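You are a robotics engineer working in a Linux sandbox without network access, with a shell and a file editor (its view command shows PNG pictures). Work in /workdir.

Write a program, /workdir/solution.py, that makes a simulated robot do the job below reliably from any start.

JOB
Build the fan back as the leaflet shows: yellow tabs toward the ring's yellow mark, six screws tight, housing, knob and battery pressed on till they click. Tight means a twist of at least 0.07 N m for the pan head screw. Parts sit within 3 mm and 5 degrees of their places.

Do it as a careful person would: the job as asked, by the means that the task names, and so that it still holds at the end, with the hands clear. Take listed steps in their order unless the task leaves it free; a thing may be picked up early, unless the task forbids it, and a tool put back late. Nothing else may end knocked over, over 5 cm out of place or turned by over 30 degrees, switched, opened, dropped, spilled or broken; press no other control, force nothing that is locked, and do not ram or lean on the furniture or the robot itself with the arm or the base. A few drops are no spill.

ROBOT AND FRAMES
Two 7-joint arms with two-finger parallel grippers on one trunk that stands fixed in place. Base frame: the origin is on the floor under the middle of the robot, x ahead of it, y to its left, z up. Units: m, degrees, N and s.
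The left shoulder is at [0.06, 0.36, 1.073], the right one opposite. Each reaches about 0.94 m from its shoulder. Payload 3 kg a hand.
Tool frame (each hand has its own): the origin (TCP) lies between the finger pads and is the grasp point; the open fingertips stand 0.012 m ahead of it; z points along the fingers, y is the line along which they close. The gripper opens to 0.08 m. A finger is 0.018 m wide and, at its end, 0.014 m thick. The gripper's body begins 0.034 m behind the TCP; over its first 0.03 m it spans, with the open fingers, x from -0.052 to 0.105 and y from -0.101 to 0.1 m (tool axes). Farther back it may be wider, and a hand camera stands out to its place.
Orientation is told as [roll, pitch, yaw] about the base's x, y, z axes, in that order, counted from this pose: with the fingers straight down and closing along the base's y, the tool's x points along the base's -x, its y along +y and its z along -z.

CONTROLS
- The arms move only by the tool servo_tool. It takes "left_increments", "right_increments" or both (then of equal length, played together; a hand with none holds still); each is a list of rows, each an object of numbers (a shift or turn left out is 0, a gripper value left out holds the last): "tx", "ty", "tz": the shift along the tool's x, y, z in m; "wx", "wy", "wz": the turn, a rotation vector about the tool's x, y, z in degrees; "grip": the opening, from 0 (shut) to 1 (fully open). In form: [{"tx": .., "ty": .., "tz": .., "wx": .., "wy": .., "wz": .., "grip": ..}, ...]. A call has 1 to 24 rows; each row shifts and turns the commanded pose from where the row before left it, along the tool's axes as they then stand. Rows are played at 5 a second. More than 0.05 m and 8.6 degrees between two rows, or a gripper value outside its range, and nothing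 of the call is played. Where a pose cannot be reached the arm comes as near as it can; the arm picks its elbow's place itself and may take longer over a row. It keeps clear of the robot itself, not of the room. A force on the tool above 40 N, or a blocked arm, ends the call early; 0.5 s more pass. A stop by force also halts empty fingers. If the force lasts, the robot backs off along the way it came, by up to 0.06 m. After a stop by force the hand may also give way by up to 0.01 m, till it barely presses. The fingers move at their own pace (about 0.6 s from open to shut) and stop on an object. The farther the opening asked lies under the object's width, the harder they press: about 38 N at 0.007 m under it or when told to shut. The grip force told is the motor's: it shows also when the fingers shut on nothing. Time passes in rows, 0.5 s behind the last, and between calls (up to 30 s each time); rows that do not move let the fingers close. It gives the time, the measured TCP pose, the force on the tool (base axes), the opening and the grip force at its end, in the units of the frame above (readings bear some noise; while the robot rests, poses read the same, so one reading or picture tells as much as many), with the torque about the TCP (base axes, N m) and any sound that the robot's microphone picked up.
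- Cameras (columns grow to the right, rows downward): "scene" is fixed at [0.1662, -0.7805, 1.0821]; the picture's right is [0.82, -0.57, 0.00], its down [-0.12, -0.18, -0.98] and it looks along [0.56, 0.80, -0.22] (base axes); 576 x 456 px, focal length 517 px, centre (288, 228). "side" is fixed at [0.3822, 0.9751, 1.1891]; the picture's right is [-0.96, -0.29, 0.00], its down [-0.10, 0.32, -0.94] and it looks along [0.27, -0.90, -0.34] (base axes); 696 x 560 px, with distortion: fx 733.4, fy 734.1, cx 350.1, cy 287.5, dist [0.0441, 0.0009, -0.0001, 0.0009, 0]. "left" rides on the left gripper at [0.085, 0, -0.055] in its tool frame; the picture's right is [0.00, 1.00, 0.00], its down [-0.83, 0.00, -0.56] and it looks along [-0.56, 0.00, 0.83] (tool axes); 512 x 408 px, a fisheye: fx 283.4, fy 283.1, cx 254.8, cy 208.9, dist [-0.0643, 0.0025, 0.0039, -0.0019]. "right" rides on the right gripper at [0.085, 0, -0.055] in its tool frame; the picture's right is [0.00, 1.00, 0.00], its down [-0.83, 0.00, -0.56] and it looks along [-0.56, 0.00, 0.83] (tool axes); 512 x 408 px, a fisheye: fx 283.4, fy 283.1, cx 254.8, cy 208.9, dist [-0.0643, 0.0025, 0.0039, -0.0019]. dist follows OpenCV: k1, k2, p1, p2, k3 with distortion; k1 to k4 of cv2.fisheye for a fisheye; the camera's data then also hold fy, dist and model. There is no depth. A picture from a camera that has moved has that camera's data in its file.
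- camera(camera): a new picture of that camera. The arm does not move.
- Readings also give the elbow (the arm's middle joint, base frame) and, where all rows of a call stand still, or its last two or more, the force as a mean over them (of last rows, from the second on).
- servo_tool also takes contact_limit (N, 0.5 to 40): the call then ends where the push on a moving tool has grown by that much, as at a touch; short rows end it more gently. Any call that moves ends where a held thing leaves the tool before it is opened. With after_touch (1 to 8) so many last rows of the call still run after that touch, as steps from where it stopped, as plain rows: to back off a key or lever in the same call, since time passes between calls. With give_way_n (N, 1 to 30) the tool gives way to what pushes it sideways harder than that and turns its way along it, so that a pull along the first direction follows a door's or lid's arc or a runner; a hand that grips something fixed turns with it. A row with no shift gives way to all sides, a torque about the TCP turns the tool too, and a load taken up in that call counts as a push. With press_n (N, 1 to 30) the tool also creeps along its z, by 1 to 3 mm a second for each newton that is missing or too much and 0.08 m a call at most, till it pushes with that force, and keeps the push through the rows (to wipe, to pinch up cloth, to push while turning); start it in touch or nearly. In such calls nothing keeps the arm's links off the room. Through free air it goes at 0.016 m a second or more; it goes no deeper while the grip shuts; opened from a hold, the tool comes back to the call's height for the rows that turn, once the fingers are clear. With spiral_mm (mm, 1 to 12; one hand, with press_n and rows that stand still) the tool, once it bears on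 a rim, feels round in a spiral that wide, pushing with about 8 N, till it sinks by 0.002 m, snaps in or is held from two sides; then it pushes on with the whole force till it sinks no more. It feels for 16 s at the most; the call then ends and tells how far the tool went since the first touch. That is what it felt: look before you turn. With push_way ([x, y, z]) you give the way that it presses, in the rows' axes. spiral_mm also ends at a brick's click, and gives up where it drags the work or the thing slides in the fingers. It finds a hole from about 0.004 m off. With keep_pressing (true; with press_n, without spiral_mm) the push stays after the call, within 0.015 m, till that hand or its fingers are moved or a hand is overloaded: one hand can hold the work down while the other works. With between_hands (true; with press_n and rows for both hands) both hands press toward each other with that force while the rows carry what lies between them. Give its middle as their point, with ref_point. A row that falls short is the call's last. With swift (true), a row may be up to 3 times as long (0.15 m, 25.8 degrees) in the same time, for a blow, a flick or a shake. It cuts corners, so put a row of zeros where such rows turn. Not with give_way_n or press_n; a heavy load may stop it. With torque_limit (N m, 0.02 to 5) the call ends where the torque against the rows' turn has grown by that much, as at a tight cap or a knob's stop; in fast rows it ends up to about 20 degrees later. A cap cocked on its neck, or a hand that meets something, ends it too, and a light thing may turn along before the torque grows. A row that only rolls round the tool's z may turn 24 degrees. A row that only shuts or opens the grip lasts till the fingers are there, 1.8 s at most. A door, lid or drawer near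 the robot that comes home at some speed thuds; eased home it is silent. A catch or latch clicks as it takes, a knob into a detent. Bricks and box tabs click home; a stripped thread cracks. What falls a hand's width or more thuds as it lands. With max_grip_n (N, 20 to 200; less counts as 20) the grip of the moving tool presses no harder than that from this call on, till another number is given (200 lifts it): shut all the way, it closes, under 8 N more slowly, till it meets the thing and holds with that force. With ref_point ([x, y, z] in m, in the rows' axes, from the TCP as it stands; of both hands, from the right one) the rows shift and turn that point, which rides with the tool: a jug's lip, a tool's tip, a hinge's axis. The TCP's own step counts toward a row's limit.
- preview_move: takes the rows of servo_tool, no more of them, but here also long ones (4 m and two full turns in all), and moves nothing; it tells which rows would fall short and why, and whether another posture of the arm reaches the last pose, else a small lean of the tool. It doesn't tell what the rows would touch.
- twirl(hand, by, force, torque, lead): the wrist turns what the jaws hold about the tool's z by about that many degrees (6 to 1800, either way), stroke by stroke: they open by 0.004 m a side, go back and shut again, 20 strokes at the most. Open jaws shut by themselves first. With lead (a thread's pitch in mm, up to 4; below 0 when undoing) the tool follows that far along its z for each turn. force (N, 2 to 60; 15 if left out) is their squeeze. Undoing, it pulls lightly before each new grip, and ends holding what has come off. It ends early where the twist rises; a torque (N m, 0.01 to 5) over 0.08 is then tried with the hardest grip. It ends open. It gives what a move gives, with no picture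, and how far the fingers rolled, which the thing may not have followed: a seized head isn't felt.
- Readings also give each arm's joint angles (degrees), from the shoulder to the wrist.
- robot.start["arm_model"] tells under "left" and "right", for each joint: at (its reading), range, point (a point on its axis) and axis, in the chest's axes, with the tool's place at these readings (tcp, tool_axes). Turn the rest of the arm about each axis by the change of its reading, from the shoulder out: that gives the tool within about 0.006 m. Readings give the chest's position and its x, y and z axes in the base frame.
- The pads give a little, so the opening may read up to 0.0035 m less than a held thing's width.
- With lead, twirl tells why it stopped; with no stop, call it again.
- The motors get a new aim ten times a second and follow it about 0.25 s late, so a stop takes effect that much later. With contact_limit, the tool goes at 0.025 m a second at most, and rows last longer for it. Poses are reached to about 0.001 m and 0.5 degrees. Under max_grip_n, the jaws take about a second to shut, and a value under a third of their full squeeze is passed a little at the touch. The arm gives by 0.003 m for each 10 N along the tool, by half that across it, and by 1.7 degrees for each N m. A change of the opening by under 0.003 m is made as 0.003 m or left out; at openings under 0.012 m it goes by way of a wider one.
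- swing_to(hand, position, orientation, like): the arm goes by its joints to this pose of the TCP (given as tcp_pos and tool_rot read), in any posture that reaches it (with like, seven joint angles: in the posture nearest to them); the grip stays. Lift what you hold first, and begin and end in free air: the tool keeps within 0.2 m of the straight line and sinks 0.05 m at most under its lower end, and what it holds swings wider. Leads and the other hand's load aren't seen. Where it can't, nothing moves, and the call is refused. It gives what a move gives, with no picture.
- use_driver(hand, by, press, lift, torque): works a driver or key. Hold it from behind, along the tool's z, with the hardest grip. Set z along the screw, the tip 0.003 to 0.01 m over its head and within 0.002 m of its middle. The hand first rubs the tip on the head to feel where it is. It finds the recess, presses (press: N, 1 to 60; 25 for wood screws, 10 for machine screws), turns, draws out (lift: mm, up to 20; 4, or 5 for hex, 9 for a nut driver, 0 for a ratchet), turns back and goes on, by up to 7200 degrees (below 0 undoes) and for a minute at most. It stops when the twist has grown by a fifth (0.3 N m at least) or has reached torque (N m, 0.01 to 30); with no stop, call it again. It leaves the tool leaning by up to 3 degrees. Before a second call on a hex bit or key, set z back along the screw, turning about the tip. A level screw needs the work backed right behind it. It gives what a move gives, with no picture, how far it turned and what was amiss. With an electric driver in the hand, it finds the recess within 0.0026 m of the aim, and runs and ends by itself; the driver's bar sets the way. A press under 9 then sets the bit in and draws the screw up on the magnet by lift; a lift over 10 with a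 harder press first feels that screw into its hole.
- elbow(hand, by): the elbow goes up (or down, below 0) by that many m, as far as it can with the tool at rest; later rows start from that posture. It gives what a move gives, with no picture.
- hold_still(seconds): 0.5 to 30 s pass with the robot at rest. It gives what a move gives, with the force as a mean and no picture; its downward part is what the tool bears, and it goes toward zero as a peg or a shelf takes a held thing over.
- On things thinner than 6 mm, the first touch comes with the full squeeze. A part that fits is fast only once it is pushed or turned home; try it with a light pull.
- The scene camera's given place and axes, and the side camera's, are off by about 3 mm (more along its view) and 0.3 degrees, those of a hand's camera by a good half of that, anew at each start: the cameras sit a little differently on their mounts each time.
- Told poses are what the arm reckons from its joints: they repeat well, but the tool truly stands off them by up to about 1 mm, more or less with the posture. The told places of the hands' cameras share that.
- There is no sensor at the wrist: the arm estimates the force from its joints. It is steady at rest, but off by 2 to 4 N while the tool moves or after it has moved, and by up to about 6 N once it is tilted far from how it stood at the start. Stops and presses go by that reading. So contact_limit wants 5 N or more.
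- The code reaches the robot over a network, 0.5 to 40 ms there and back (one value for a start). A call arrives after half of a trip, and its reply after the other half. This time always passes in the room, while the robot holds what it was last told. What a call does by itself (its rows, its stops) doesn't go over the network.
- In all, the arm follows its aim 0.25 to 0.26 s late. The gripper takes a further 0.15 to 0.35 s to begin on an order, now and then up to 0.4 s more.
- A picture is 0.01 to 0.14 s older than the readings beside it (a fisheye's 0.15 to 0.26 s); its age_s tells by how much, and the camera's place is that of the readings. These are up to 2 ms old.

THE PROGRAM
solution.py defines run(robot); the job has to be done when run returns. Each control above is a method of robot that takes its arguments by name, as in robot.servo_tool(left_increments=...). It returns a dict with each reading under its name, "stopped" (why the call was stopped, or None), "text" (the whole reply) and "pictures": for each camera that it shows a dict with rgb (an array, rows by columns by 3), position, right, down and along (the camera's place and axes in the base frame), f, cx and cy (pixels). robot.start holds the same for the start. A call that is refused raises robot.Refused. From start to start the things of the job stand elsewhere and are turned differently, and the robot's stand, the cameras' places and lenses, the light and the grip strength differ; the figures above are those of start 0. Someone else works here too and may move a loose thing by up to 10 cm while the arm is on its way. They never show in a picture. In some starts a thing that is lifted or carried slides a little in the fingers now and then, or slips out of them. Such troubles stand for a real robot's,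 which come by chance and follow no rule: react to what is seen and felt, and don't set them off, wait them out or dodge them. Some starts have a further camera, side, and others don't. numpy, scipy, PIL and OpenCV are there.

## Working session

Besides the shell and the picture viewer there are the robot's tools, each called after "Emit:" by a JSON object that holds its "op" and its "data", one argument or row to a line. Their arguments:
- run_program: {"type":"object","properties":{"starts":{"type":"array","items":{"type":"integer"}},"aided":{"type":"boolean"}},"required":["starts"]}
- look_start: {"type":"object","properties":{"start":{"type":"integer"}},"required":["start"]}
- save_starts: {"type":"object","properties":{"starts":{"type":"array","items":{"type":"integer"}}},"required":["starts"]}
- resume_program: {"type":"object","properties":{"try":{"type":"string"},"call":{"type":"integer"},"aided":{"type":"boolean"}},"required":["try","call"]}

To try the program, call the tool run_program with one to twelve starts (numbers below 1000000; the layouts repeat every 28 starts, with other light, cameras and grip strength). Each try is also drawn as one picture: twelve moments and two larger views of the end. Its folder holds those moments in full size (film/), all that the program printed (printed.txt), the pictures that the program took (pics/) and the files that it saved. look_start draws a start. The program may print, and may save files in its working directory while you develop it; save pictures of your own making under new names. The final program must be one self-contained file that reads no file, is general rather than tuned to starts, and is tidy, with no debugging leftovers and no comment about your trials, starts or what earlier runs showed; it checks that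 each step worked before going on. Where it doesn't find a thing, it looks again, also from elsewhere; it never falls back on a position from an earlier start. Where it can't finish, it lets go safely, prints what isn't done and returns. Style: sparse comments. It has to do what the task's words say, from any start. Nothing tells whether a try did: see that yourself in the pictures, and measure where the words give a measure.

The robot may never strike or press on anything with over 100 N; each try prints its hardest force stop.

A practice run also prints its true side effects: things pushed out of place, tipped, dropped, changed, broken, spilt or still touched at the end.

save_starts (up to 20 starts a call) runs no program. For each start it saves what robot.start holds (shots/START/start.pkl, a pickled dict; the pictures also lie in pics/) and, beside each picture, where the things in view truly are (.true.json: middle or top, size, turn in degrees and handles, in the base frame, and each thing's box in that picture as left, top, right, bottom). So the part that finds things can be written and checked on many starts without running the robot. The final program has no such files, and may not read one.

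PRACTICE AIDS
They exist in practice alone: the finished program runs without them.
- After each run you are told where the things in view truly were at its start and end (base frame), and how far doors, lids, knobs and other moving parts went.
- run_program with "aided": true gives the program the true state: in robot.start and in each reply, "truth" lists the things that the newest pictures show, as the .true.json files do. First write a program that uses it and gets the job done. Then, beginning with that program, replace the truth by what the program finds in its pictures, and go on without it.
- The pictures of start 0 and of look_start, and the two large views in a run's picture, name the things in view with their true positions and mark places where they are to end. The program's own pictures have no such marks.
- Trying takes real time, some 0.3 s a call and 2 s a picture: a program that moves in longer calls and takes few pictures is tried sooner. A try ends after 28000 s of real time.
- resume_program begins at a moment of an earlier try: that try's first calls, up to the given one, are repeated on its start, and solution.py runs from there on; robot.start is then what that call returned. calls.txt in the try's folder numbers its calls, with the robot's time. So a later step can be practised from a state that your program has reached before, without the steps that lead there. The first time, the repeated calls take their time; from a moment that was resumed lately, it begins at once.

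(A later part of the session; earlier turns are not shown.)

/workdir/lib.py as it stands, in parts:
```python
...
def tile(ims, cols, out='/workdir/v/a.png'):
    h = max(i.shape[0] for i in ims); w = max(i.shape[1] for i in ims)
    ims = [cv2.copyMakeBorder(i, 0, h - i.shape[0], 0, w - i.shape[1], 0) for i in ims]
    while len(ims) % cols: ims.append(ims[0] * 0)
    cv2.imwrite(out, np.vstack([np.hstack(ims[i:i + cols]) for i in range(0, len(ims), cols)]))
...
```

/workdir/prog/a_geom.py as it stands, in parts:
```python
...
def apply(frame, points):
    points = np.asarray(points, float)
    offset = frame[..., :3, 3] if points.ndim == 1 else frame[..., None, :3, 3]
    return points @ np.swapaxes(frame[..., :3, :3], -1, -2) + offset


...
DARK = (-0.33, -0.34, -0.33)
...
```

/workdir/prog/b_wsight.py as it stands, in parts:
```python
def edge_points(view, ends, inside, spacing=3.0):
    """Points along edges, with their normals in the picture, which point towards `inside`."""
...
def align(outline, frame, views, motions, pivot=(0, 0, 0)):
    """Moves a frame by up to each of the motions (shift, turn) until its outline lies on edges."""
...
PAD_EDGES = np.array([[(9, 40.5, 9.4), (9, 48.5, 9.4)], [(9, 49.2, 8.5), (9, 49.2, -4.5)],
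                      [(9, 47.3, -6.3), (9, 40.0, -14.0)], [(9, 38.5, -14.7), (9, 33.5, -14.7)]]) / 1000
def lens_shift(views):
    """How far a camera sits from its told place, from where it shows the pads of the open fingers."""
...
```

```bash
cd /workdir && cat prog/a_geom.py prog/b_view.py
```

```text
"""Builds the fan back: guard, four screws, handle, two screws, housing, knob and battery."""
from functools import cached_property, lru_cache
from itertools import product

import cv2
import numpy as np
from scipy import ndimage
from scipy.optimize import minimize
from scipy.spatial import ConvexHull
from scipy.spatial.transform import Rotation

BENCH = 0.75
UP = np.array([0.0, 0.0, 1.0])
FINGERS_DOWN = np.diag([-1.0, 1.0, -1.0])


class Setback(Exception):
    """A step went wrong and may be tried again."""


class GiveUp(Exception):
    """The job cannot be finished."""


# Poses are 4 x 4 matrices, lengths metres, angles degrees.

def pose(place=(0, 0, 0), axes=np.eye(3)):
    result = np.eye(4)
    result[:3, :3], result[:3, 3] = axes, place
    return result


def turn(vector):
    return Rotation.from_rotvec(vector, degrees=True).as_matrix()


def flat(place, yaw=0.0):
    return pose(place, turn(UP * yaw))


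def tool_axes(yaw, pitch=0.0, roll=0.0):
    return Rotation.from_euler('xyz', [roll, pitch, yaw], degrees=True).as_matrix() @ FINGERS_DOWN


def tool_angles(tool):
    return Rotation.from_matrix(tool[..., :3, :3] @ FINGERS_DOWN).as_euler('xyz', degrees=True)


def inverse(frame):
    return np.linalg.inv(frame)


def apply(frame, points):
    points = np.asarray(points, float)
    offset = frame[..., :3, 3] if points.ndim == 1 else frame[..., None, :3, 3]
    return points @ np.swapaxes(frame[..., :3, :3], -1, -2) + offset


def shifted(frame, by):
    result = np.array(frame)
    result[..., :3, 3] += by
    return result


def swivelled(frame, point, vector):
    return pose(point, turn(vector)) @ pose(-np.asarray(point)) @ frame


def yaw_of(frame):
    return np.degrees(np.arctan2(frame[..., 1, 0], frame[..., 0, 0]))


def levelled(frame, height):
    return flat([*frame[:2, 3], height], yaw_of(frame))


def angle_between(a, b):
    trace = np.sum(a[..., :3, :3] * b[..., :3, :3], (-1, -2))
    return np.degrees(np.arccos(np.clip((trace - 1) / 2, -1, 1)))


def length(vector):
    return np.linalg.norm(vector, axis=-1)


def apart(a, b):
    return length(a[..., :3, 3] - b[..., :3, 3])


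def wrap(angle, period=360.0):
    return (angle + period / 2) % period - period / 2


# Weights on log(r, g, b) that rise from a solid's surroundings to the solid.
ANY = (0.0, 0.0, 0.0)
DARK = (-0.33, -0.34, -0.33)
LIGHT = (0.33, 0.34, 0.33)
WARM = (1.4, -0.7, -0.7)
YELLOW = (0.9, 0.5, -1.0)
BLUE = (-0.3, -1.3, 1.8)


class Solid:
    """A convex piece. Its outline is looked for in pictures if it has a tone."""

    def __init__(self, points, tone=None, opaque=True):
        self.points, self.tone, self.opaque = np.array(points, float), tone, opaque
        hull = ConvexHull(self.points)
        self.planes = np.unique(hull.equations.round(6), axis=0)
        edges = [(np.delete(hull.simplices[i], k), (i, j))
                 for i, row in enumerate(hull.neighbors) for k, j in enumerate(row)
                 if i < j and hull.equations[i, :3] @ hull.equations[j, :3] < 0.9999]
        self.ends = self.points[[ends for ends, _ in edges]]
        self.sides = hull.equations[[list(sides) for _, sides in edges]]

    def moved(self, frame):
        return Solid(apply(frame, self.points), self.tone, self.opaque)

    def distance(self, points):
        return (points @ self.planes[:, :3].T + self.planes[:, 3]).max(-1)

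    def outline(self, eye):
        facing = self.sides @ np.append(eye, 1) > 0
        return self.ends[facing[:, 0] != facing[:, 1]]

    def hides(self, points, eye, margin):
        start = points @ self.planes[:, :3].T + self.planes[:, 3] - margin
        slope = (eye - points) @ self.planes[:, :3].T + 1e-12
        crossing = -start / slope
        return np.where(slope < 0, crossing, 0).max(1) < np.where(slope > 0, crossing, 1).min(1)


# The builders below take millimetres.

def box(x, y, z, tone=None, corner=0.0):
    outline = [(x[i] - np.sign(i - .5) * corner * (1 - np.cos(a)), y[j] - np.sign(j - .5) * corner * (1 - np.sin(a)))
               for i in (0, 1) for j in (0, 1) for a in np.radians([0, 45, 90])]
    return Solid(np.array([(*point, level) for point in outline for level in z]) / 1000, tone)


def lathe(profile, tone=None, at=(0, 0), facets=20, opaque=True):
    angles = np.arange(facets) * 2 * np.pi / facets
    points = [(at[0] + r * np.cos(a), at[1] + r * np.sin(a), z) for z, r in profile for a in angles]
    return Solid(np.array(points) / 1000, tone, opaque)


def bore(x, y, z, radius, tone=DARK):
    return lathe([(z + .25, radius), (z + .3, radius)], tone, (x, y), 12)


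def rod(a, b, radius, tone=None):
    ball = np.array([v / length(v) for v in np.array(list(product((-1, 0, 1), repeat=3))) if v.any()]) * radius
    return Solid(np.vstack([ball + a, ball + b]) / 1000, tone)


def arc(radii, angles, z, tone=None):
    points = [(r * np.cos(a), r * np.sin(a), level) for r in radii for a in np.radians(angles) for level in z]
    return Solid(np.array(points) / 1000, tone)


def round_about(solids, yaws):
    return [solid.moved(flat((0, 0, 0), yaw)) for yaw in yaws for solid in solids]


def handle_half(side):
    y = 45 * side
    return [box((-19.5, 19.5), (y - 9, y + 9), (0, 2.3), ANY, 2), box((-19, -3), (y - 8, y + 8), (2, 10), ANY),
            bore(10, y, 2.3, 2.6, ANY), rod((-11, y, 8), (-11, y, 22), 6.2, ANY),
            rod((-11, y, 22), (-11, 41 * side, 33.5), 6.2, ANY),
            rod((-11, 41 * side, 33.5), (-11, 34 * side, 39), 6.2, ANY)]


# Each thing's frame has its origin under its middle. In the fan's parts, -x points to the yellow mark.
BLOCK_HOLES = [(x, y, 20) for x in (-15, 15) for y in (-30, 0, 30)]
SHAPES = {
    'block': [box((-30, 30), (-45, 45), (0, 20), BLUE, 2), *(bore(*hole, 2.15) for hole in BLOCK_HOLES)],
    'stand': [box((-35, 35), (-95, 95), (0, 70), WARM), bore(0, 42, 70, 4.5), bore(0, -42, 70, 4.5)],
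    'driver': [box((-21, 21), (-21, 21), (114, 220), WARM, 6), lathe([(86, 9), (114, 19)]),
               box((-30, 20), (-5, 5), (97, 107)), lathe([(0, .7), (5, 3), (86, 3)], ANY)],
    'spare driver': [lathe([(0, 15), (190, 15)])],
    'jig': [box((-155, 155), (-155, 155), (0, 12), WARM, 20),
            *(lathe([(12, 6), (16, 6)], at=at) for at in product((-137, 137), repeat=2)),
            *round_about([box((139, 156), (-28, 28), (12, 30))], (0, 90, 180, 270))],
    'ring': [*(arc((122, 138), (a, a + 7.5), (0, 27), DARK) for a in np.arange(0, 360, 7.5)),
             arc((123.5, 136.5), (172, 188), (27.3, 27.5), YELLOW),
             *round_about([box((122, 138), (-12, 12), (27, 32))], (45, 135, 225, 315))],
    'guard': [lathe([(0, 120.5), (20, 120.5), (40, 115), (52, 100), (58, 60)], facets=48, opaque=False),
              lathe([(57, 36), (58.5, 36)], ANY, facets=32), box((-22, 22), (-18, 18), (58.9, 73.3), ANY),
              *(box((-103.3, -56.7), (y - 12.7, y + 12.7), (55, 74), YELLOW) for y in (-45, 45)),
              *round_about([box((122.5, 139.5), (-7.7, 7.7), (5, 6.5), ANY), bore(130, 0, 6.5, 2.5)],
                           (45, 135, 225, 315))],
    'handle': [*handle_half(1), *handle_half(-1), rod((-11, -34, 39), (-11, 34, 39), 6.2, ANY)],
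    'housing': [box((-53.5, 53.5), (-27.5, 27.5), (0, 24), ANY, 4),
                lathe([(24.4, 3), (31, 3), (33, 1.5)], LIGHT, (-36, 0), 12),
                *(box(x, (-25, 25), (24.4, 33), ANY) for x in ((-11, -6.5), (48.5, 53))),
                *(box((-11, 53), y, (24.4, 33), ANY) for y in ((-25, -20.5), (20.5, 25))),
                *(box((13, 29), (y - 1.3, y + 1.3), (24.4, 24.6), LIGHT) for y in (-10, 0, 10))],
    'knob': [lathe([(0, 11.6), (17, 11.6)], WARM)],
    'battery': [box((-27, 27), (-20, 20), (0, 8), ANY), box((-32.5, 32.5), (-25.5, 25.5), (8, 18), ANY, 4),
                box((-31, 31), (-24, 24), (18, 43.5), ANY, 4)],
    'screw': [lathe([(0, 1.9), (12, 1.9)], ANY, facets=12), lathe([(12, 4.1), (16, 4.1), (18, 2.7)], ANY, facets=12)],
}


@lru_cache
def finger_solids(opening):
    half = opening * 500
    return round_about([box((-9, 9), (half, half + 13.5), (-8, 12)),
                        box((-10.5, 10.5), (half + 2, half + 25), (-34, -8))], (0, 180))


HAND_SOLIDS = [
    Solid([(x * s, y * t, z) for x, y, z in [(.02, .102, -.034), (.031, .104, -.075), (.031, .1, -.102)]
           for s in (-1, 1) for t in (-1, 1)]),
    box((-53, -20), (-17, 17), (-80, -41)), box((76, 113), (-16, 16), (-82, -46)),
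    rod((30, 0, -105), (95, 0, -64), 9), lathe([(-100, 46), (-295, 46)], facets=12),
    box((-46, 46), (-100, 100), (-145, -105), corner=40),
]


def surface_points(solids, spacing):
    points = []
    for solid in solids:
        for a, b, c in solid.points[ConvexHull(solid.points).simplices]:
            n = int(2 * max(length(a - b), length(b - c), length(c - a)) / spacing) + 1
            i, j = np.triu_indices(n + 1)
            points.append(a + np.outer(i, b - a) / n + np.outer(n - j, c - a) / n)
    points = np.vstack([solid.points for solid in solids] + points)
    return points[np.unique(np.round(points / spacing), axis=0, return_index=True)[1]]


class Thing:
    """Something on the bench. With a carrier (a hand or another thing), `local` is its pose in that."""

    def __init__(self, kind, local, carrier=None):
        self.kind, self.local, self.carrier = kind, local, carrier
        self.solids = SHAPES[kind]

    @property
    def pose(self):
        return self.local if self.carrier is None else self.carrier.pose @ self.local

    @property
    def place(self):
        return self.pose[:3, 3]

    def put(self, frame, carrier=None):
        self.local, self.carrier = frame if carrier is None else inverse(carrier.pose) @ frame, carrier

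    def rides_on(self, other):
        return other in (self, self.carrier) or isinstance(self.carrier, Thing) and self.carrier.rides_on(other)


LENS = pose((0.085, 0, -0.055), turn((0, -34.22, 0)) @ turn((0, 0, 90)))


class View:
    """A picture from a hand's fisheye camera."""

    def __init__(self, picture, opening, lens_shift):
        self.rgb = np.ascontiguousarray(picture['rgb']).astype(np.float32)
        self.axes = Rotation.from_matrix(np.array([picture[k] for k in ('right', 'down', 'along')]).T).as_matrix()
        self.tool, self.opening = pose(picture['position'], self.axes) @ inverse(LENS), opening
        self.eye = apply(self.tool, LENS[:3, 3] + lens_shift)
        self.focal = np.array([picture['f'], picture['fy']])
        self.centre = np.array([picture['cx'], picture['cy']])
        self.bend = np.array([*picture['dist'][3::-1], 1.0])
        self.log = np.log(cv2.GaussianBlur(self.rgb, (0, 0), 0.7) + 14)

    def pixel(self, points):
        seen = (points - self.eye) @ self.axes
        radius = np.hypot(seen[..., 0], seen[..., 1]) + 1e-12
        angle = np.minimum(np.arctan2(radius, seen[..., 2]), 1.5)
        return seen[..., :2] * (angle * np.polyval(self.bend, angle ** 2) / radius)[..., None] * self.focal + self.centre

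    def ray(self, pixels):
        offset = (pixels - self.centre) / self.focal
        angle = radius = length(offset) + 1e-12
        for _ in range(8):
            angle = radius / np.polyval(self.bend, np.minimum(angle, 1.5) ** 2)
        return np.concatenate([offset * (np.sin(angle) / radius)[..., None], np.cos(angle)[..., None]], -1) @ self.axes.T

    def point(self, pixels, height):
        ray = self.ray(pixels)
        return self.eye + ray * ((height - self.eye[2]) / ray[..., 2])[..., None]

    def frames(self, pixels, border=3):
        inside = np.all((pixels >= border) & (pixels < np.array(self.rgb.shape[1::-1]) - border), -1)
        return inside & (length((pixels - self.centre) / self.focal) < 0.95)

    @cached_property
    def open_pixels(self):
        """1 where the picture shows the room, 0 where it shows the hand itself or nothing."""
        pixels = np.dstack(np.meshgrid(*map(np.arange, self.rgb.shape[1::-1])))
        mask = self.frames(pixels).astype(np.uint8)
        mask[(self.ray(pixels) @ self.tool[:3, :3]) @ (0.36, 0, 0.93) < 0] = 0
        for solid in finger_solids(self.opening):
            cv2.fillConvexPoly(mask, cv2.convexHull(self.pixel(apply(self.tool, solid.points)).astype(np.int32)), 0)
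        return cv2.erode(mask, np.ones((7, 7), np.uint8)).astype(np.float32)

    @cached_property
    def colours(self):
        red, blue = self.log[..., 0] - self.log[..., 1], self.log[..., 2] - self.log[..., 1]
        light = self.log.mean(2) - np.median(self.log[-8:, 200:312])
        tests = {'blue': (blue > 0.19) & (red < -0.15), 'mat': red < -0.36, 'orange': red > 0.33,
                 'yellow': blue < -0.66, 'wood': (blue < -0.2) & (red > 0), 'pale': light > -0.12, 'grey': red < 9}
        label = np.argmax(list(tests.values()), 0)
        return {name: (label == i) * self.open_pixels for i, name in enumerate(tests)}

    def sample(self, image, points):
        return cv2.remap(image, self.pixel(points).astype(np.float32), None, cv2.INTER_LINEAR)
```

```bash
cd /workdir && cat prog/b_wsight.py
```

```text
def edge_points(view, ends, inside, spacing=3.0):
    """Points along edges, with their normals in the picture, which point towards `inside`."""
    span = np.cumsum(np.append(0, np.minimum(length(np.diff(view.pixel(ends), axis=1))[:, 0], 500) + 1e-9))
    at = np.arange(spacing / 2, span[-1], spacing)
    index = np.searchsorted(span, at) - 1
    along = ends[index, 1] - ends[index, 0]
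    points = ends[index, 0] + along * ((at - span[index]) / np.diff(span)[index])[:, None]
    pixels = view.pixel(points)
    normals = (view.pixel(points + along * 0.01) - pixels)[:, ::-1] * (1, -1)
    inward = np.sum(normals * (view.pixel(points + (inside - points) * 0.01) - pixels), 1)
    return points, normals * (np.sign(inward) / length(normals))[:, None]


def visible_outline(view, solids, frame, others):
    """Points, normals and tones of the part of an outline that the view should show."""
    eye = apply(inverse(frame), view.eye)
    pieces = []
    for number, solid in enumerate(solids):
        if solid.tone is not None:
            points, normals = edge_points(view, apply(frame, solid.outline(eye)), apply(frame, solid.points.mean(0)))
            pieces.append(np.hstack([points, normals, np.tile([*solid.tone, number], (len(points), 1))]))
    found = np.vstack(pieces)
    found = found[view.frames(view.pixel(found[:, :3]), 4)]
    column, row = view.pixel(found[:, :3]).astype(int).T
    found = found[view.open_pixels[row, column] > 0]
    for group, place in [(solids, frame)] + [(other.solids, other.pose) for other in others]:
        points, eye = apply(inverse(place), found[:, :3]), apply(inverse(place), view.eye)
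        hidden = np.zeros(len(found), bool)
        for number, solid in enumerate(group):
            if solid.opaque:
                hidden |= solid.hides(points, eye, 0.0002) & (found[:, 8] != number) if place is frame \
                    else solid.hides(points, eye, -0.001)
        found = found[~hidden]
    return found[:, :3], found[:, 3:5], found[:, 5:8]


def edge_strength(view, points, normals, tones, reach, step):
    """From 0 to 1, how much of an edge there is at each step along each normal."""
    offsets = np.arange(-reach, reach + 1) * step
    line = view.pixel(points)[:, None] + normals[:, None] * offsets[:, None]
    colour = sum(cv2.remap(view.rgb, (line + side * normals[:, None, ::-1] * (1, -1)).astype(np.float32), None,
                           cv2.INTER_LINEAR, borderMode=cv2.BORDER_REPLICATE) for side in (-1, 0, 1)) / 3
    level = ndimage.gaussian_filter1d(colour, 2.5 / step, 1) + 14
    rise = ndimage.gaussian_filter1d(colour, 0.7 / step, 1, order=1) / step / level
    grey = rise.mean(2)
    either = np.sqrt(grey ** 2 + 3 * np.sum((rise - grey[..., None]) ** 2, 2))
    signed = np.maximum(np.einsum('ijk,ik->ij', rise, tones), 0)
    strength = np.where(tones.any(1)[:, None], signed, either) * level.mean(2)
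    return strength / (ndimage.maximum_filter1d(strength, int(5 / step) | 1, 1) + 0.04 * level.mean(2))


def align(outline, frame, views, motions, pivot=(0, 0, 0)):
    """Moves a frame by up to each of the motions (shift, turn) until its outline lies on edges."""
    motions = np.array(motions, float)
    count = {1: 41, 2: 25, 3: 15}.get(len(motions), 9)
    trials = np.array(list(product(np.linspace(-1, 1, count), repeat=len(motions))), np.float32)
    for _ in range(4):
        centre, score, total = apply(frame, pivot), np.zeros(len(trials)), 0
        for view in views:
            points, normals, tones = outline(view, frame)
            if len(points) < 6:
                continue
            points, normals, tones = (a[::len(a) // 400 + 1] for a in (points, normals, tones))
            moves = motions[:, None, :3] + np.cross(np.radians(motions[:, None, 3:]), points - centre)
            rates = np.sum((view.pixel(points + moves * 0.01) - view.pixel(points)) * normals, 2) * 100
            widest = np.abs(rates).sum(0).max()
            step = np.clip(widest / 30, 0.12, 1.0)
            reach = int((widest + 6) / step)
            strength = edge_strength(view, points, normals, tones, reach, step)
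            blur = np.median(length(rates.T)) / count / step
            strength = ndimage.gaussian_filter1d(strength, max(0.6 * blur, 0.01), 1)
            score += strength[np.arange(len(points)), np.rint(trials @ rates / step).astype(int) + reach].sum(1)
            total += len(points)
        if not total:
            return frame, 0.0
        move = trials[np.argmax(score / total - 0.002 * length(trials) ** 2)] @ motions
        frame = shifted(swivelled(frame, centre, move[3:]), move[:3])
        motions = motions / 3.3
    return frame, score.max() / total


def sliding(shift, yaw=0):
    return [(shift, 0, 0, 0, 0, 0), (0, shift, 0, 0, 0, 0)] + [(0, 0, 0, 0, 0, yaw)] * bool(yaw)


def fit(solids, frame, views, motions, others=(), pivot=(0, 0, 0)):
    return align(lambda view, trial: visible_outline(view, solids, trial, others), frame, views, motions, pivot)


PAD_EDGES = np.array([[(9, 40.5, 9.4), (9, 48.5, 9.4)], [(9, 49.2, 8.5), (9, 49.2, -4.5)],
                      [(9, 47.3, -6.3), (9, 40.0, -14.0)], [(9, 38.5, -14.7), (9, 33.5, -14.7)]]) / 1000


def lens_shift(views):
    """How far a camera sits from its told place, from where it shows the pads of the open fingers."""
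    def pads(view, frame):
        found = [edge_points(view, apply(view.tool @ frame, PAD_EDGES * (1, side, 1)),
                             apply(view.tool @ frame, (0.009, 0.041 * side, -0.003)), 1.5) for side in (1, -1)]
        points, normals = map(np.vstack, zip(*found))
        return points, normals, np.tile(DARK, (len(points), 1))
    frame, score = align(pads, np.eye(4), views, [(0, .007, 0, 0, 0, 0), (.004, 0, .0055, 0, 0, 0), (-.008, 0, .006, 0, 0, 0)])
    return -frame[:3, 3], score


def plane_points(centre, half, cell, height):
    x, y = (centre[i] + np.arange(-int(half[i] / cell), int(half[i] / cell) + 1) * cell for i in (0, 1))
    return np.stack(np.meshgrid(x, y, [height]), -1)[:, :, 0].astype(np.float32)


def colour_map(views, points, colour):
    """How surely the views agree that there is something of that colour at the points."""
    votes = sum(view.sample(np.dstack([view.colours[colour], view.colours['mat'], view.open_pixels]), points)
                for view in views)
    return votes[..., 0] / (votes @ np.float32([0.7, 1.7, 0.3]) + 0.01)


# For each kind: the height it rests at above the bench, and the colours of its cross-sections, in mm.
CUES = {
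    'block': (0, [(12, 'blue')]), 'stand': (0, [(15, 'wood'), (62, 'wood')]), 'jig': (0, [(8, 'wood')]),
    'ring': (12, [(20, 'grey'), (27.4, 'yellow')]), 'guard': (0, [(66, 'yellow'), (66, 'grey')]),
    'housing': (0, [(14, 'grey')]), 'battery': (0, [(16, 'grey'), (38, 'grey')]),
    'handle': (0, [(1.5, 'grey'), (39, 'grey')]), 'knob': (0, [(10, 'orange')]),
}


def likely_poses(kind, views, centre, half, floor, taken, count=3):
    """The best matches of a kind's cross-sections with the colours seen, outside the things taken."""
    cell, yaws = 0.003, np.arange(0, 360, 10 if kind != 'knob' else 360)
    radius = max(length(solid.points[:, :2]).max() for solid in SHAPES[kind]) + 0.012
    scores = 0
    for height, colour in CUES[kind][1]:
        points = plane_points(centre, half, cell, floor + height / 1000)
        seen = colour_map(views, points, colour)
        for thing in taken:
            corners = np.vstack([apply(thing.pose, solid.points) for solid in thing.solids])
            cv2.fillConvexPoly(seen, cv2.convexHull(np.rint((corners - points[0, 0])[:, :2] / cell).astype(np.int32)), 0)
        patch = plane_points((0, 0), (radius, radius), cell, height / 1000)
        inside = np.any([solid.distance(patch) < 0 for solid in SHAPES[kind]
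                         if (solid.tone == YELLOW) == (colour == 'yellow')], 0)
        border = ndimage.binary_dilation(inside, iterations=3) & ~inside
        pattern = (inside / inside.sum() - border / border.sum()).astype(np.float32)
        middle = (len(pattern) // 2,) * 2
        scores += np.array([cv2.filter2D(seen, -1, cv2.warpAffine(
            pattern, cv2.getRotationMatrix2D(middle, -float(yaw), 1), pattern.shape)) for yaw in yaws])
    scores /= len(CUES[kind][1])
    for _ in range(count):
        k, row, column = np.unravel_index(scores.argmax(), scores.shape)
        yield flat([*points[row, column, :2], floor], yaws[k]), scores[k, row, column]
        scores[np.abs(wrap(yaws - yaws[k])) < 45, max(row - 6, 0):row + 7, max(column - 6, 0):column + 7] = -1


def best_views(views, point, count=3):
    seeing = [view for view in views if view.sample(view.open_pixels, point[None, None])[0, 0] > 0.5]
    return sorted(seeing, key=lambda view: length(view.eye - point))[:count]


def find(kind, views, centre, half, others, floor=None):
    """The pose of a thing of that kind in the region, or None."""
    taken = [thing for thing in others if floor is None and kind != 'ring']
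    floor = BENCH + CUES[kind][0] / 1000 if floor is None else floor
    results = []
    for rough, match in likely_poses(kind, views, centre, half, floor, taken):
        if match > 0.22:
            frame, score = fit(SHAPES[kind], rough, best_views(views, rough[:3, 3]), sliding(0.008, 8), others)
            results.append((score + 0.3 * match, score, match, frame))
    if results:
        _, score, match, frame = max(results, key=lambda result: result[0])
        note('find', kind, [np.round(r[1:3], 2).tolist() for r in results])
        if score > 0.38:
            return frame
    return None


def label_is_reversed(view, battery):
    """The battery's large lettering belongs on its +y half."""
    top = view.sample(view.log.mean(2), apply(battery, plane_points((0, 0), (0.021, 0.015), 0.0003, 0.044)))
    ink = np.abs(top - np.median(top, 0)).mean(1)
    return ink[len(ink) // 2:].sum() < ink[:len(ink) // 2].sum()


def lying_screw(neck, heading):
    """A screw's frame has its origin at the tip. It lies on the rim of its head and on its tip."""
    return flat(neck, heading) @ pose(axes=turn((0, -79.1, 0))) @ pose((0, 0, -0.012))


def inverted_screw(foot):
    return pose(foot + UP * 0.018, turn((180, 0, 0)))


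def shadow(view, corners, points):
    """The polygon that a solid covers in a horizontal grid, in sixteenths of a cell."""
    drop = np.maximum(view.eye[2] - corners[:, 2], 0.01)
    cast = view.eye + (corners - view.eye) * ((view.eye[2] - points[0, 0, 2]) / drop)[:, None]
    return cv2.convexHull(np.rint((cast - points[0, 0])[:, :2] / (points[0, 1, 0] - points[0, 0, 0]) * 16).astype(np.int32))


def metal_map(view, points, support, others):
    """How grey each point looks against what it lies on (the mat if support is None), and where that shows."""
    cell = points[0, 1, 0] - points[0, 0, 0]
    clear = np.full(points.shape[:2], support is None, np.uint8)
    if support is not None:
        corners = apply(support.pose, support.solids[0].points)
        cv2.fillConvexPoly(clear, shadow(view, corners[corners[:, 2] > BENCH + 0.005], points), 1, shift=4)
    for thing in others:
        for solid in thing.solids:
            corners = apply(thing.pose, solid.points)
            if corners[:, 2].max() > points[0, 0, 2] - 0.002:
                cv2.fillConvexPoly(clear, shadow(view, corners, points), 0, shift=4)
    clear = cv2.erode(clear, np.ones((int(0.0024 / cell) + 2 | 1,) * 2, np.uint8)) > 0
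    clear &= view.sample(view.open_pixels, points) > 0.99
    ground = clear & (view.sample(view.colours['mat' if support is None else CUES[support.kind][1][0][1]], points) > 0.9)
    if ground.sum() < 50:
        return np.zeros(clear.shape, np.float32), ground
    rgb = view.sample(view.rgb, points) + 3
    tint = rgb / rgb.sum(2, keepdims=True)
    usual = np.median(tint[ground], 0)
    return np.clip((tint - usual) @ (1 / 3 - usual) / np.sum((1 / 3 - usual) ** 2), 0, 0.85) * clear, clear


def top_of(support):
    return BENCH + (0 if support is None else support.solids[0].points[:, 2].max())


def screw_spots(views, centre, half, support, others):
    """Places where the views show a speck of metal, the clearest first."""
    points = plane_points(centre, half, 0.001, top_of(support) + 0.003)
    metal, weight = 0, 1e-6
    for view in views:
        grey, clear = metal_map(view, points, support, others)
        worth = clear * (view.eye[2] - BENCH) ** 2 / length(points - view.eye) ** 5 / 20
        metal, weight = metal + cv2.GaussianBlur(grey, (0, 0), 1.5) * worth, weight + worth
    metal = metal / (weight + 0.05)
    labels, _ = ndimage.label(metal > 0.17)
    spots = []
    for number, area in enumerate(ndimage.find_objects(labels), 1):
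        amount = metal[area] * (labels[area] == number)
        if amount.sum() > 7 and max(amount.shape) < 45:
            spots.append((amount.sum(), np.tensordot(amount, points[area], 2) / amount.sum()))
    note('spots', [int(s[0]) for s in spots])
    return [spot for _, spot in sorted(spots, key=lambda item: -item[0])]


def fit_loose_screw(view, spot, support, others):
    """The pose of a screw that lies, or stands on its head, near the spot, and how well it matches."""
    floor = top_of(support)
    points = plane_points(spot, (0.025, 0.025), 0.0003, floor + 0.003)
    metal, clear = metal_map(view, points, support, others)
    nearby = cv2.GaussianBlur(metal, (0, 0), 9) * np.exp(-(length(points - spot) / 0.025) ** 2)
    if nearby.max() < 0.12:
        return None, 0.0
    middle = points.reshape(-1, 3)[nearby.argmax()]
    clear &= length(points - middle) < 0.018

    def placed(x):
        foot = np.array([middle[0] + x[0] / 1000, middle[1] + x[1] / 1000, floor])
        return lying_screw(foot + UP * 0.0041, x[2] * 10) if len(x) == 3 else inverted_screw(foot)

    def mismatch(x):
        drawn = np.zeros(metal.shape, np.uint8)
        for solid in SHAPES['screw']:
            cv2.fillConvexPoly(drawn, shadow(view, apply(placed(x), solid.points), points), 255, cv2.LINE_AA, 4)
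        drawn = cv2.GaussianBlur(drawn.astype(np.float32), (0, 0), 1.5)[clear]
        return -np.corrcoef(drawn, metal[clear])[0, 1] if drawn.any() else 0.0

    lying = sorted(([np.cos(h * np.pi / 18), np.sin(h * np.pi / 18), h] for h in np.arange(0, 36, 1.5)), key=mismatch)
    results = [minimize(mismatch, x, method='Nelder-Mead', options={
        'initial_simplex': np.vstack([x, x + np.eye(len(x))]), 'xatol': 0.03, 'fatol': 1e-3})
        for x in (lying[0], [lying[0][0] * 4, lying[0][1] * 4, lying[0][2] + 18], [0, 0])]
    note('screw fit', [round(-r.fun, 2) for r in results])
    best = min(results, key=lambda result: result.fun)
    return placed(best.x), -best.fun
```

```bash
cd /workdir && cat prog/c_arm.py lib.py t2.py tr.py
```

```text
class Chain:
    """The kinematics of one arm, for many poses at once."""

    def __init__(self, model, chest):
        self.at, self.limits = np.array(model['at']), np.array(model['range'])
        self.axes = np.array(model['axis']) @ chest[:3, :3].T
        self.axes /= length(self.axes)[:, None]
        self.points = apply(chest, model['point'])
        self.tool = chest @ pose(model['tcp'], Rotation.from_matrix(np.array(model['tool_axes']).T).as_matrix())
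        self.shoulder = self.points[1]
        self.base_sense, self.roll_sense = np.sign(self.axes[0, 2]), -np.sign(self.axes[6] @ self.tool[:3, 2])

    def bearing(self, tools):
        offset = tools[..., :3, 3] - self.shoulder
        return np.degrees(np.arctan2(offset[..., 1], offset[..., 0]))

    def forward(self, joints):
        frame = np.tile(np.eye(4), (len(joints), 1, 1))
        axes, points = [], []
        for axis, point, angle in zip(self.axes, self.points, (joints - self.at).T):
            axes.append(frame[:, :3, :3] @ axis)
            points.append(apply(frame, point))
            step = np.tile(np.eye(4), (len(joints), 1, 1))
            step[:, :3, :3] = turn(np.outer(angle, axis))
            step[:, :3, 3] = point - step[:, :3, :3] @ point
            frame = frame @ step
        return frame @ self.tool, np.stack(axes, 1), np.stack(points, 1)

    def solve(self, tools):
        """Joint angles with the elbow on top where possible, and whether they reach the poses."""
        low, high = self.limits[:, 0] + 3, self.limits[:, 1] - 3
        low[3] = 38
        bearing, middle = self.bearing(tools), self.limits[6].mean()
        joints = np.tile([0.0, 20.0, 0.0, 100.0, 0.0, 60.0, 0.0], (len(tools), 1))
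        joints[:, 0] = bearing * self.base_sense
        joints[:, 6] = middle + wrap((tool_angles(tools)[:, 2] - bearing) * self.roll_sense - middle)
        free = np.tile([1.0, 1, 0, 1, 1, 1, 1], (len(tools), 1))
        for count in range(28):
            reached, axes, points = self.forward(joints)
            twist = Rotation.from_matrix(tools[:, :3, :3] @ np.swapaxes(reached[:, :3, :3], 1, 2)).as_rotvec()
            error = np.hstack([tools[:, :3, 3] - reached[:, :3, 3], twist * 0.3])
            if length(error).max() < 1e-4:
                break
            rates = np.concatenate([np.cross(axes, reached[:, None, :3, 3] - points), axes * 0.3], 2) * free[..., None]
            gram = np.swapaxes(rates, 1, 2) @ rates + np.eye(6) * (2e-5 + 0.05 * length(error) ** 2)[:, None, None]
            step = np.degrees((rates @ np.linalg.solve(gram, error[..., None]))[..., 0])
            wanted = joints + step / np.maximum(1, np.abs(step).max(1) / 25)[:, None]
            joints = np.clip(wanted, low, high)
            if count >= 10:
                free = ((joints > low) & (joints < high)).astype(float)
        return joints, (length(error) < 5e-4) & (np.abs(joints[:, 2]) < 40)

    def underside(self, joints):
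        """Points under the wrist and the forearm."""
        _, axes, points = self.forward(joints)
        wrist, elbow, across = points[:, 5], points[:, 3], axes[:, 5]
        centres = np.stack([wrist + (elbow - wrist) * along + across * side
                            for along in (0, .15, .3, .5, .7) for side in (-.075, 0, .075)], 1)
        ball = np.array([v / length(v) for v in np.array(list(product((-1, 0, 1), (-1, 0, 1), (-1, 0)))) if v.any()])
        return (centres[:, :, None] + ball * 0.056).reshape(len(joints), -1, 3)


class Hand:
    """One arm with its gripper. `aim` is the pose that it was last told to take."""

    def __init__(self, link, side):
        self.link, self.side = link, side
        start = link.reply
        self.chain = Chain(start['arm_model'][side], pose(start['chest position'], np.array(start['chest axes']).T))
        self.aim = self.pose
        self.lens_shift = np.zeros(3)

    def reading(self, name):
        return np.array(self.link.reply[f'{self.side}_{name}'], float)

    @property
    def pose(self):
        roll, pitch, yaw = self.reading('tool_rot')
        return pose(self.reading('tcp_pos'), tool_axes(yaw, pitch, roll))

    @property
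    def width(self):
        return float(self.reading('width'))

    @staticmethod
    def rows(start, poses, pace=0.045):
        rows = []
        for end in poses:
            spin = Rotation.from_matrix(start[:3, :3].T @ end[:3, :3]).as_rotvec(degrees=True)
            count = int(max(1, np.ceil(apart(start, end) / pace), np.ceil(length(spin) / 8.4)))
            for i in range(count):
                shift = (end - start)[:3, 3] / count @ (start[:3, :3] @ turn(spin * i / count))
                rows.append(dict(zip(('tx', 'ty', 'tz', 'wx', 'wy', 'wz'), map(float, [*shift, *spin / count]))))
            start = end
        return rows

    def play(self, rows, **options):
        for first in range(0, len(rows), 24):
            reply = self.link.call('servo_tool', **{f'{self.side}_increments': rows[first:first + 24]}, **options)
            why = reply['stopped'] or ''
            if 'out of reach' in reply['text']:
                self.aim = self.pose
                raise Setback(f'the {self.side} arm fell short')
            if 'left the tool' in why or 'passed its limit' in why or 'blocked' in why or why and not options:
                self.aim = self.pose
                raise Setback(why)
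            if why:
                break
        return reply

    def follow(self, poses, pace=0.045, rest=0):
        rows = self.rows(self.aim, poses, pace) + [{'tz': 0.0}] * rest
        self.aim = poses[-1]
        self.play(rows)

    def lift(self, by, pace=0.02):
        self.follow([shifted(self.aim, UP * by)], pace)

    def settle(self, tolerance=0.0007, point=(0, 0, 0)):
        """Corrects the hand until that point of the tool stands where it was told to."""
        for _ in range(3):
            miss = apply(self.aim, point) - apply(self.pose, point)
            if angle_between(self.aim, self.pose) > 1.0:
                self.play(self.rows(self.pose, [self.aim]))
            elif length(miss) > tolerance:
                self.play(self.rows(self.aim, [shifted(self.aim, miss * 0.8)]))
            else:
                break

    def catch_up(self, way):
        self.aim = shifted(self.aim, way * ((self.pose - self.aim)[:3, 3] @ way))

    def lower(self, height, pace=0.003, force=6):
        """Goes down until the TCP is at that height; tells whether it touched something first."""
        end = shifted(self.aim, UP * (height - self.aim[2, 3]))
        rows, self.aim = self.rows(self.aim, [end], pace), end
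        touched = self.play(rows, contact_limit=force)['stopped'] is not None
        if touched:
            self.catch_up(UP)
        return touched

    def press(self, force, rows=5, **options):
        reply = self.play([{'tz': 0.0}] * rows, press_n=force, push_way=list(map(float, -self.aim[2, :3])), **options)
        if reply['stopped']:
            self.aim = self.pose
        self.catch_up(UP)
        return reply

    def grip(self, opening):
        self.play([{'grip': float(np.clip(opening / 0.08, 0, 1))}])

    def swing(self, tool, joints):
        reply = self.link.call('swing_to', hand=self.side, position=list(map(float, tool[:3, 3])),
                               orientation=list(map(float, tool_angles(tool))), like=list(map(float, joints)))
        self.aim = self.pose if reply['stopped'] else tool
        if reply['stopped']:
            raise Setback(reply['stopped'])

    def picture(self):
        picture = self.link.call('camera', camera=self.side)['pictures'][self.side]
        return View(picture, self.width, self.lens_shift)


class Link:
    """The robot, and its newest readings."""

    def __init__(self, robot):
        self.robot, self.reply = robot, dict(robot.start)

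    def call(self, name, **arguments):
        try:
            reply = getattr(self.robot, name)(**arguments)
        except self.robot.Refused as refusal:
            raise Setback(f'{name} was refused: {refusal}') from refusal
        self.reply.update(reply)
        return reply
import glob, pickle, time, sys
_src = ''.join(open(f).read() for f in sorted(glob.glob('/workdir/prog/[a-y]_*.py')))
open('/workdir/v/whole.py', 'w').write(_src)
exec(compile(_src, '/workdir/v/whole.py', 'exec'))
def view_of(o, side=None, shift=np.zeros(3)):
    side = side or [k for k in o['pictures']][0]
    v = View(o['pictures'][side], o.get('opening', .08), o.get('shift', shift[side] if isinstance(shift, dict) else shift)); v.side = side
    return v
NAMES = {'control housing': 'housing', 'domed wire guard': 'guard', 'electric cross screwdriver': 'driver', 'pan head screw': 'screw', 'ribbed speed knob': 'knob', 'short carry handle': 'handle', 'small battery': 'battery', 'rim ring': 'ring'}
def truths(P):
    d = {}
    for o in P:
        for t in o['truth']:
            if t['name'] in NAMES: d[(t['name'], tuple(t['centre']))] = t
    out = {}
    for t in d.values(): out.setdefault(NAMES[t['name']], []).append(t)
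    return out
SURVEYS = sorted(glob.glob('/workdir/runs/0[12][09]_*/survey.pkl'))
def tile(ims, cols, out='/workdir/v/a.png'):
    h = max(i.shape[0] for i in ims); w = max(i.shape[1] for i in ims)
    ims = [cv2.copyMakeBorder(i, 0, h - i.shape[0], 0, w - i.shape[1], 0) for i in ims]
    while len(ims) % cols: ims.append(ims[0] * 0)
    cv2.imwrite(out, np.vstack([np.hstack(ims[i:i + cols]) for i in range(0, len(ims), cols)]))
def overlay(v, px, size=380, label='', pad=12):
    lo, hi = px.min(0) - pad, px.max(0) + pad; c = (lo + hi) / 2; s = size / (hi - lo).max()
    M = np.array([[s, 0, size / 2 - s * c[0]], [0, s, size / 2 - s * c[1]]])
    im = cv2.warpAffine((255 * (v.rgb[:, :, ::-1] / 255) ** .75).astype(np.uint8), M, (size, size), flags=cv2.INTER_CUBIC)
    for p in (px - c) * s + size / 2: cv2.circle(im, (int(p[0] * 16), int(p[1] * 16)), 10, (0, 0, 255), -1, cv2.LINE_AA, 4)
    cv2.putText(im, label, (3, 14), 0, .45, (255, 0, 255), 1)
    return im
NOTES = []
def note(*a): NOTES.append(a)
from lib import *
V=[view_of(pickle.load(open(f'shots/{s}/start.pkl','rb')),h) for s in range(28) for h in ('left','right')]
t=time.time(); r=[lens_shift([v]) for v in V]; print(time.time()-t)
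s=np.array([a for a,b in r])*1000; print(s.mean(0).round(2),np.median(s,0).round(2),s.std(0).round(2),abs(s).max(0).round(2),np.percentile([b for a,b in r],[0,10,50]).round(2))
for f in SURVEYS:
    P=pickle.load(open(f,'rb')); a=np.array([lens_shift([view_of(o,'right')])[0] for o in P if 'right' in o['pictures']])*1000
    print(f[-20:-11],a.mean(0).round(2),a.std(0).round(2))
import pickle, json, glob
def truth(s):
    th={}
    for f in sorted(glob.glob(f'/workdir/shots/{s}/pics/*.true.json')):
        for t in json.load(open(f))['things']:
            th[(t['name'],tuple(t.get('centre',t.get('top',[0]))))]=t
    return [th[k] for k in sorted(th)]
```

```bash
cd /workdir && python - <<'E'
import re
s=open('prog/b_wsight.py').read()
a=s.index('def lens_shift(views):'); b=s.index('def plane_points')
s=s[:a]+'''def lens_shift(view):
    """How far a camera sits from its told place, from where it shows the pads of the open fingers."""
    def pads(_, tool):
        found = [edge_points(view, apply(tool, PAD_EDGES * (1, side, 1)), apply(tool, (0.009, 0.041 * side, -0.003)), 1.5)
                 for side in (1, -1)]
        points, normals = map(np.vstack, zip(*found))
        return points, normals, np.tile(DARK, (len(points), 1))
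    axes = view.tool[:3, :3]
    motions = [(*axes @ shift, 0, 0, 0) for shift in [(0, .007, 0), (.004, 0, .0055), (-.008, 0, .006)]]
    tool, score = align(pads, view.tool, [view], motions)
    return (view.tool - tool)[:3, 3] @ axes, score


'''+s[b:]
open('prog/b_wsight.py','w').write(s)
E
sed -i 's/lens_shift(\[v\])/lens_shift(v)/; s/lens_shift(\[view_of(o,.right.)\])/lens_shift(view_of(o,"right"))/' t2.py && python t2.py; cat t1.py
```

```text
2.8698065280914307
[-0.26  0.29  0.26] [-0.27  0.39  0.14] [1.49 0.97 1.58] [4.78 2.72 4.3 ] [0.77 0.8  0.84]
9_start32 [ 0.83 -2.23 -1.08] [0.03 0.02 0.01]
9_start36 [ 0.38 -0.72 -2.66] [0.05 0.03 0.05]
0_start37 [ 1.    1.1  -0.83] [0.02 0.03 0.02]
0_start43 [0.56 0.94 0.6 ] [0.05 0.02 0.02]
0_start44 [0.62 0.8  0.77] [0.03 0.03 0.06]
0_start49 [-0.12 -0.67 -2.14] [0.1  0.04 0.04]
0_start55 [0.41 1.74 0.34] [0.04 0.02 0.03]
from lib import *
S={}
for f in SURVEYS:
    P=pickle.load(open(f,'rb')); T=truths(P); C=np.array(T['ring'][0]['centre']); C[2]=.75
    fr=lambda k:flat([*T[k][0]['centre'][:2],.75],T[k][0]['yaw'])
    pts={'mat':C+[-.2,.03,0],'mat2':C+[-.03,-.175,0],'wood':C+[0,0,.012],'stand':C+[.105,-.375,.07],'blue':C+[-.03,-.22,.02],'knob':apply(fr('knob'),[0,0,.012]),'hous':apply(fr('housing'),[-.025,.0,.02]),'bat':apply(fr('battery'),[0.026,0,.043]),'handle':apply(fr('handle'),[-.011,0,.039]),'yellow':apply(fr('guard'),[-.085,.045,.07]),'ring':C+[-.113,-.065,.038],'hub':apply(fr('guard'),[0,0,.07]),'drv':C+[.125,-.333,.128]}
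    for o in P[1:]:
        v=view_of(o); g=cv2.GaussianBlur(v.log,(0,0),1); w=np.median(v.log[400:408,200:312].reshape(-1,3),0)
        S.setdefault('white',[]).append([w[0]-w[1],w[2]-w[1],w.mean()]*2)
        for k,p in pts.items():
            u=v.pixel(p)
            if v.frames(u) and u[1]<265 and v.ray(u)[2]<-.75:
                c=g[int(u[1]+.5),int(u[0]+.5)]; d=c-w; S.setdefault(k,[]).append([c[0]-c[1],c[2]-c[1],c.mean(),d[0]-d[1],d[2]-d[1],d.mean()])
for k,a in S.items():
    q=np.percentile(a,[4,50,96],0); print('%7s %3d'%(k,len(a)),' | '.join('%5.2f %5.2f %5.2f'%tuple(q[:,i]) for i in range(6)))
# aligned mean of the fingers
from scipy.optimize import minimize
V=[view_of(pickle.load(open(f'shots/{s}/start.pkl','rb')),h) for s in range(28) for h in ('left','right')]
print(np.round(np.mean([apply(inverse(v.tool),v.eye) for v in V],0)*1000,2),np.round(np.std([apply(inverse(v.tool),v.eye) for v in V],0)*1000,2))
Y,Z=np.meshgrid(np.arange(-.065,.065,.0002),np.arange(.02,-.03,-.0002))
G=np.stack([Y*0+.009,Y,Z],-1)
def rect(v,s): return v.sample(v.log.mean(2),v.pixel(apply(v.tool,(G-s).reshape(-1,3))).reshape(*Y.shape,2))
sh=np.zeros((len(V),3))
for it in range(3):
    M=np.mean([rect(v,s) for v,s in zip(V,sh)],0); m=cv2.dilate((M<M.min()+.3).astype(np.uint8),np.ones((17,17)))>0
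    for i,v in enumerate(V):
        L=v.log.mean(2); g=G[m][::7]; mm_=M[m][::7]
        f=lambda s:-np.corrcoef(v.sample(L,v.pixel(apply(v.tool,g-s/1000))[None])[0],mm_)[0,1]
        sh[i]=minimize(f,sh[i]*1000,method='Nelder-Mead',options=dict(initial_simplex=sh[i]*1000+np.vstack([np.zeros(3),np.eye(3)]),xatol=.02)).x/1000
    sh-=sh.mean(0)
print(np.round(sh.std(0)*1000,2),np.round(abs(sh).max(0)*1000,2))
M=np.mean([rect(v,s) for v,s in zip(V,sh)],0); im=cv2.resize(((M-M.min())/np.ptp(M)*255).astype(np.uint8),None,fx=2.5,fy=2.5); im=cv2.cvtColor(im,cv2.COLOR_GRAY2BGR)
for y in range(-60,61,5): x=int((y+65)*12.5+1); cv2.line(im,(x,0),(x,700),(0,0,255),1); cv2.putText(im,str(y),(x,12),0,.4,(255,0,0))
for z in range(-25,20,5): x=int((20-z)*12.5+1); cv2.line(im,(0,x),(1700,x),(0,0,255),1); cv2.putText(im,str(z),(800,x),0,.4,(255,0,0))
cv2.imwrite('v/a.png',im); np.save('v/sh.npy',sh)
```

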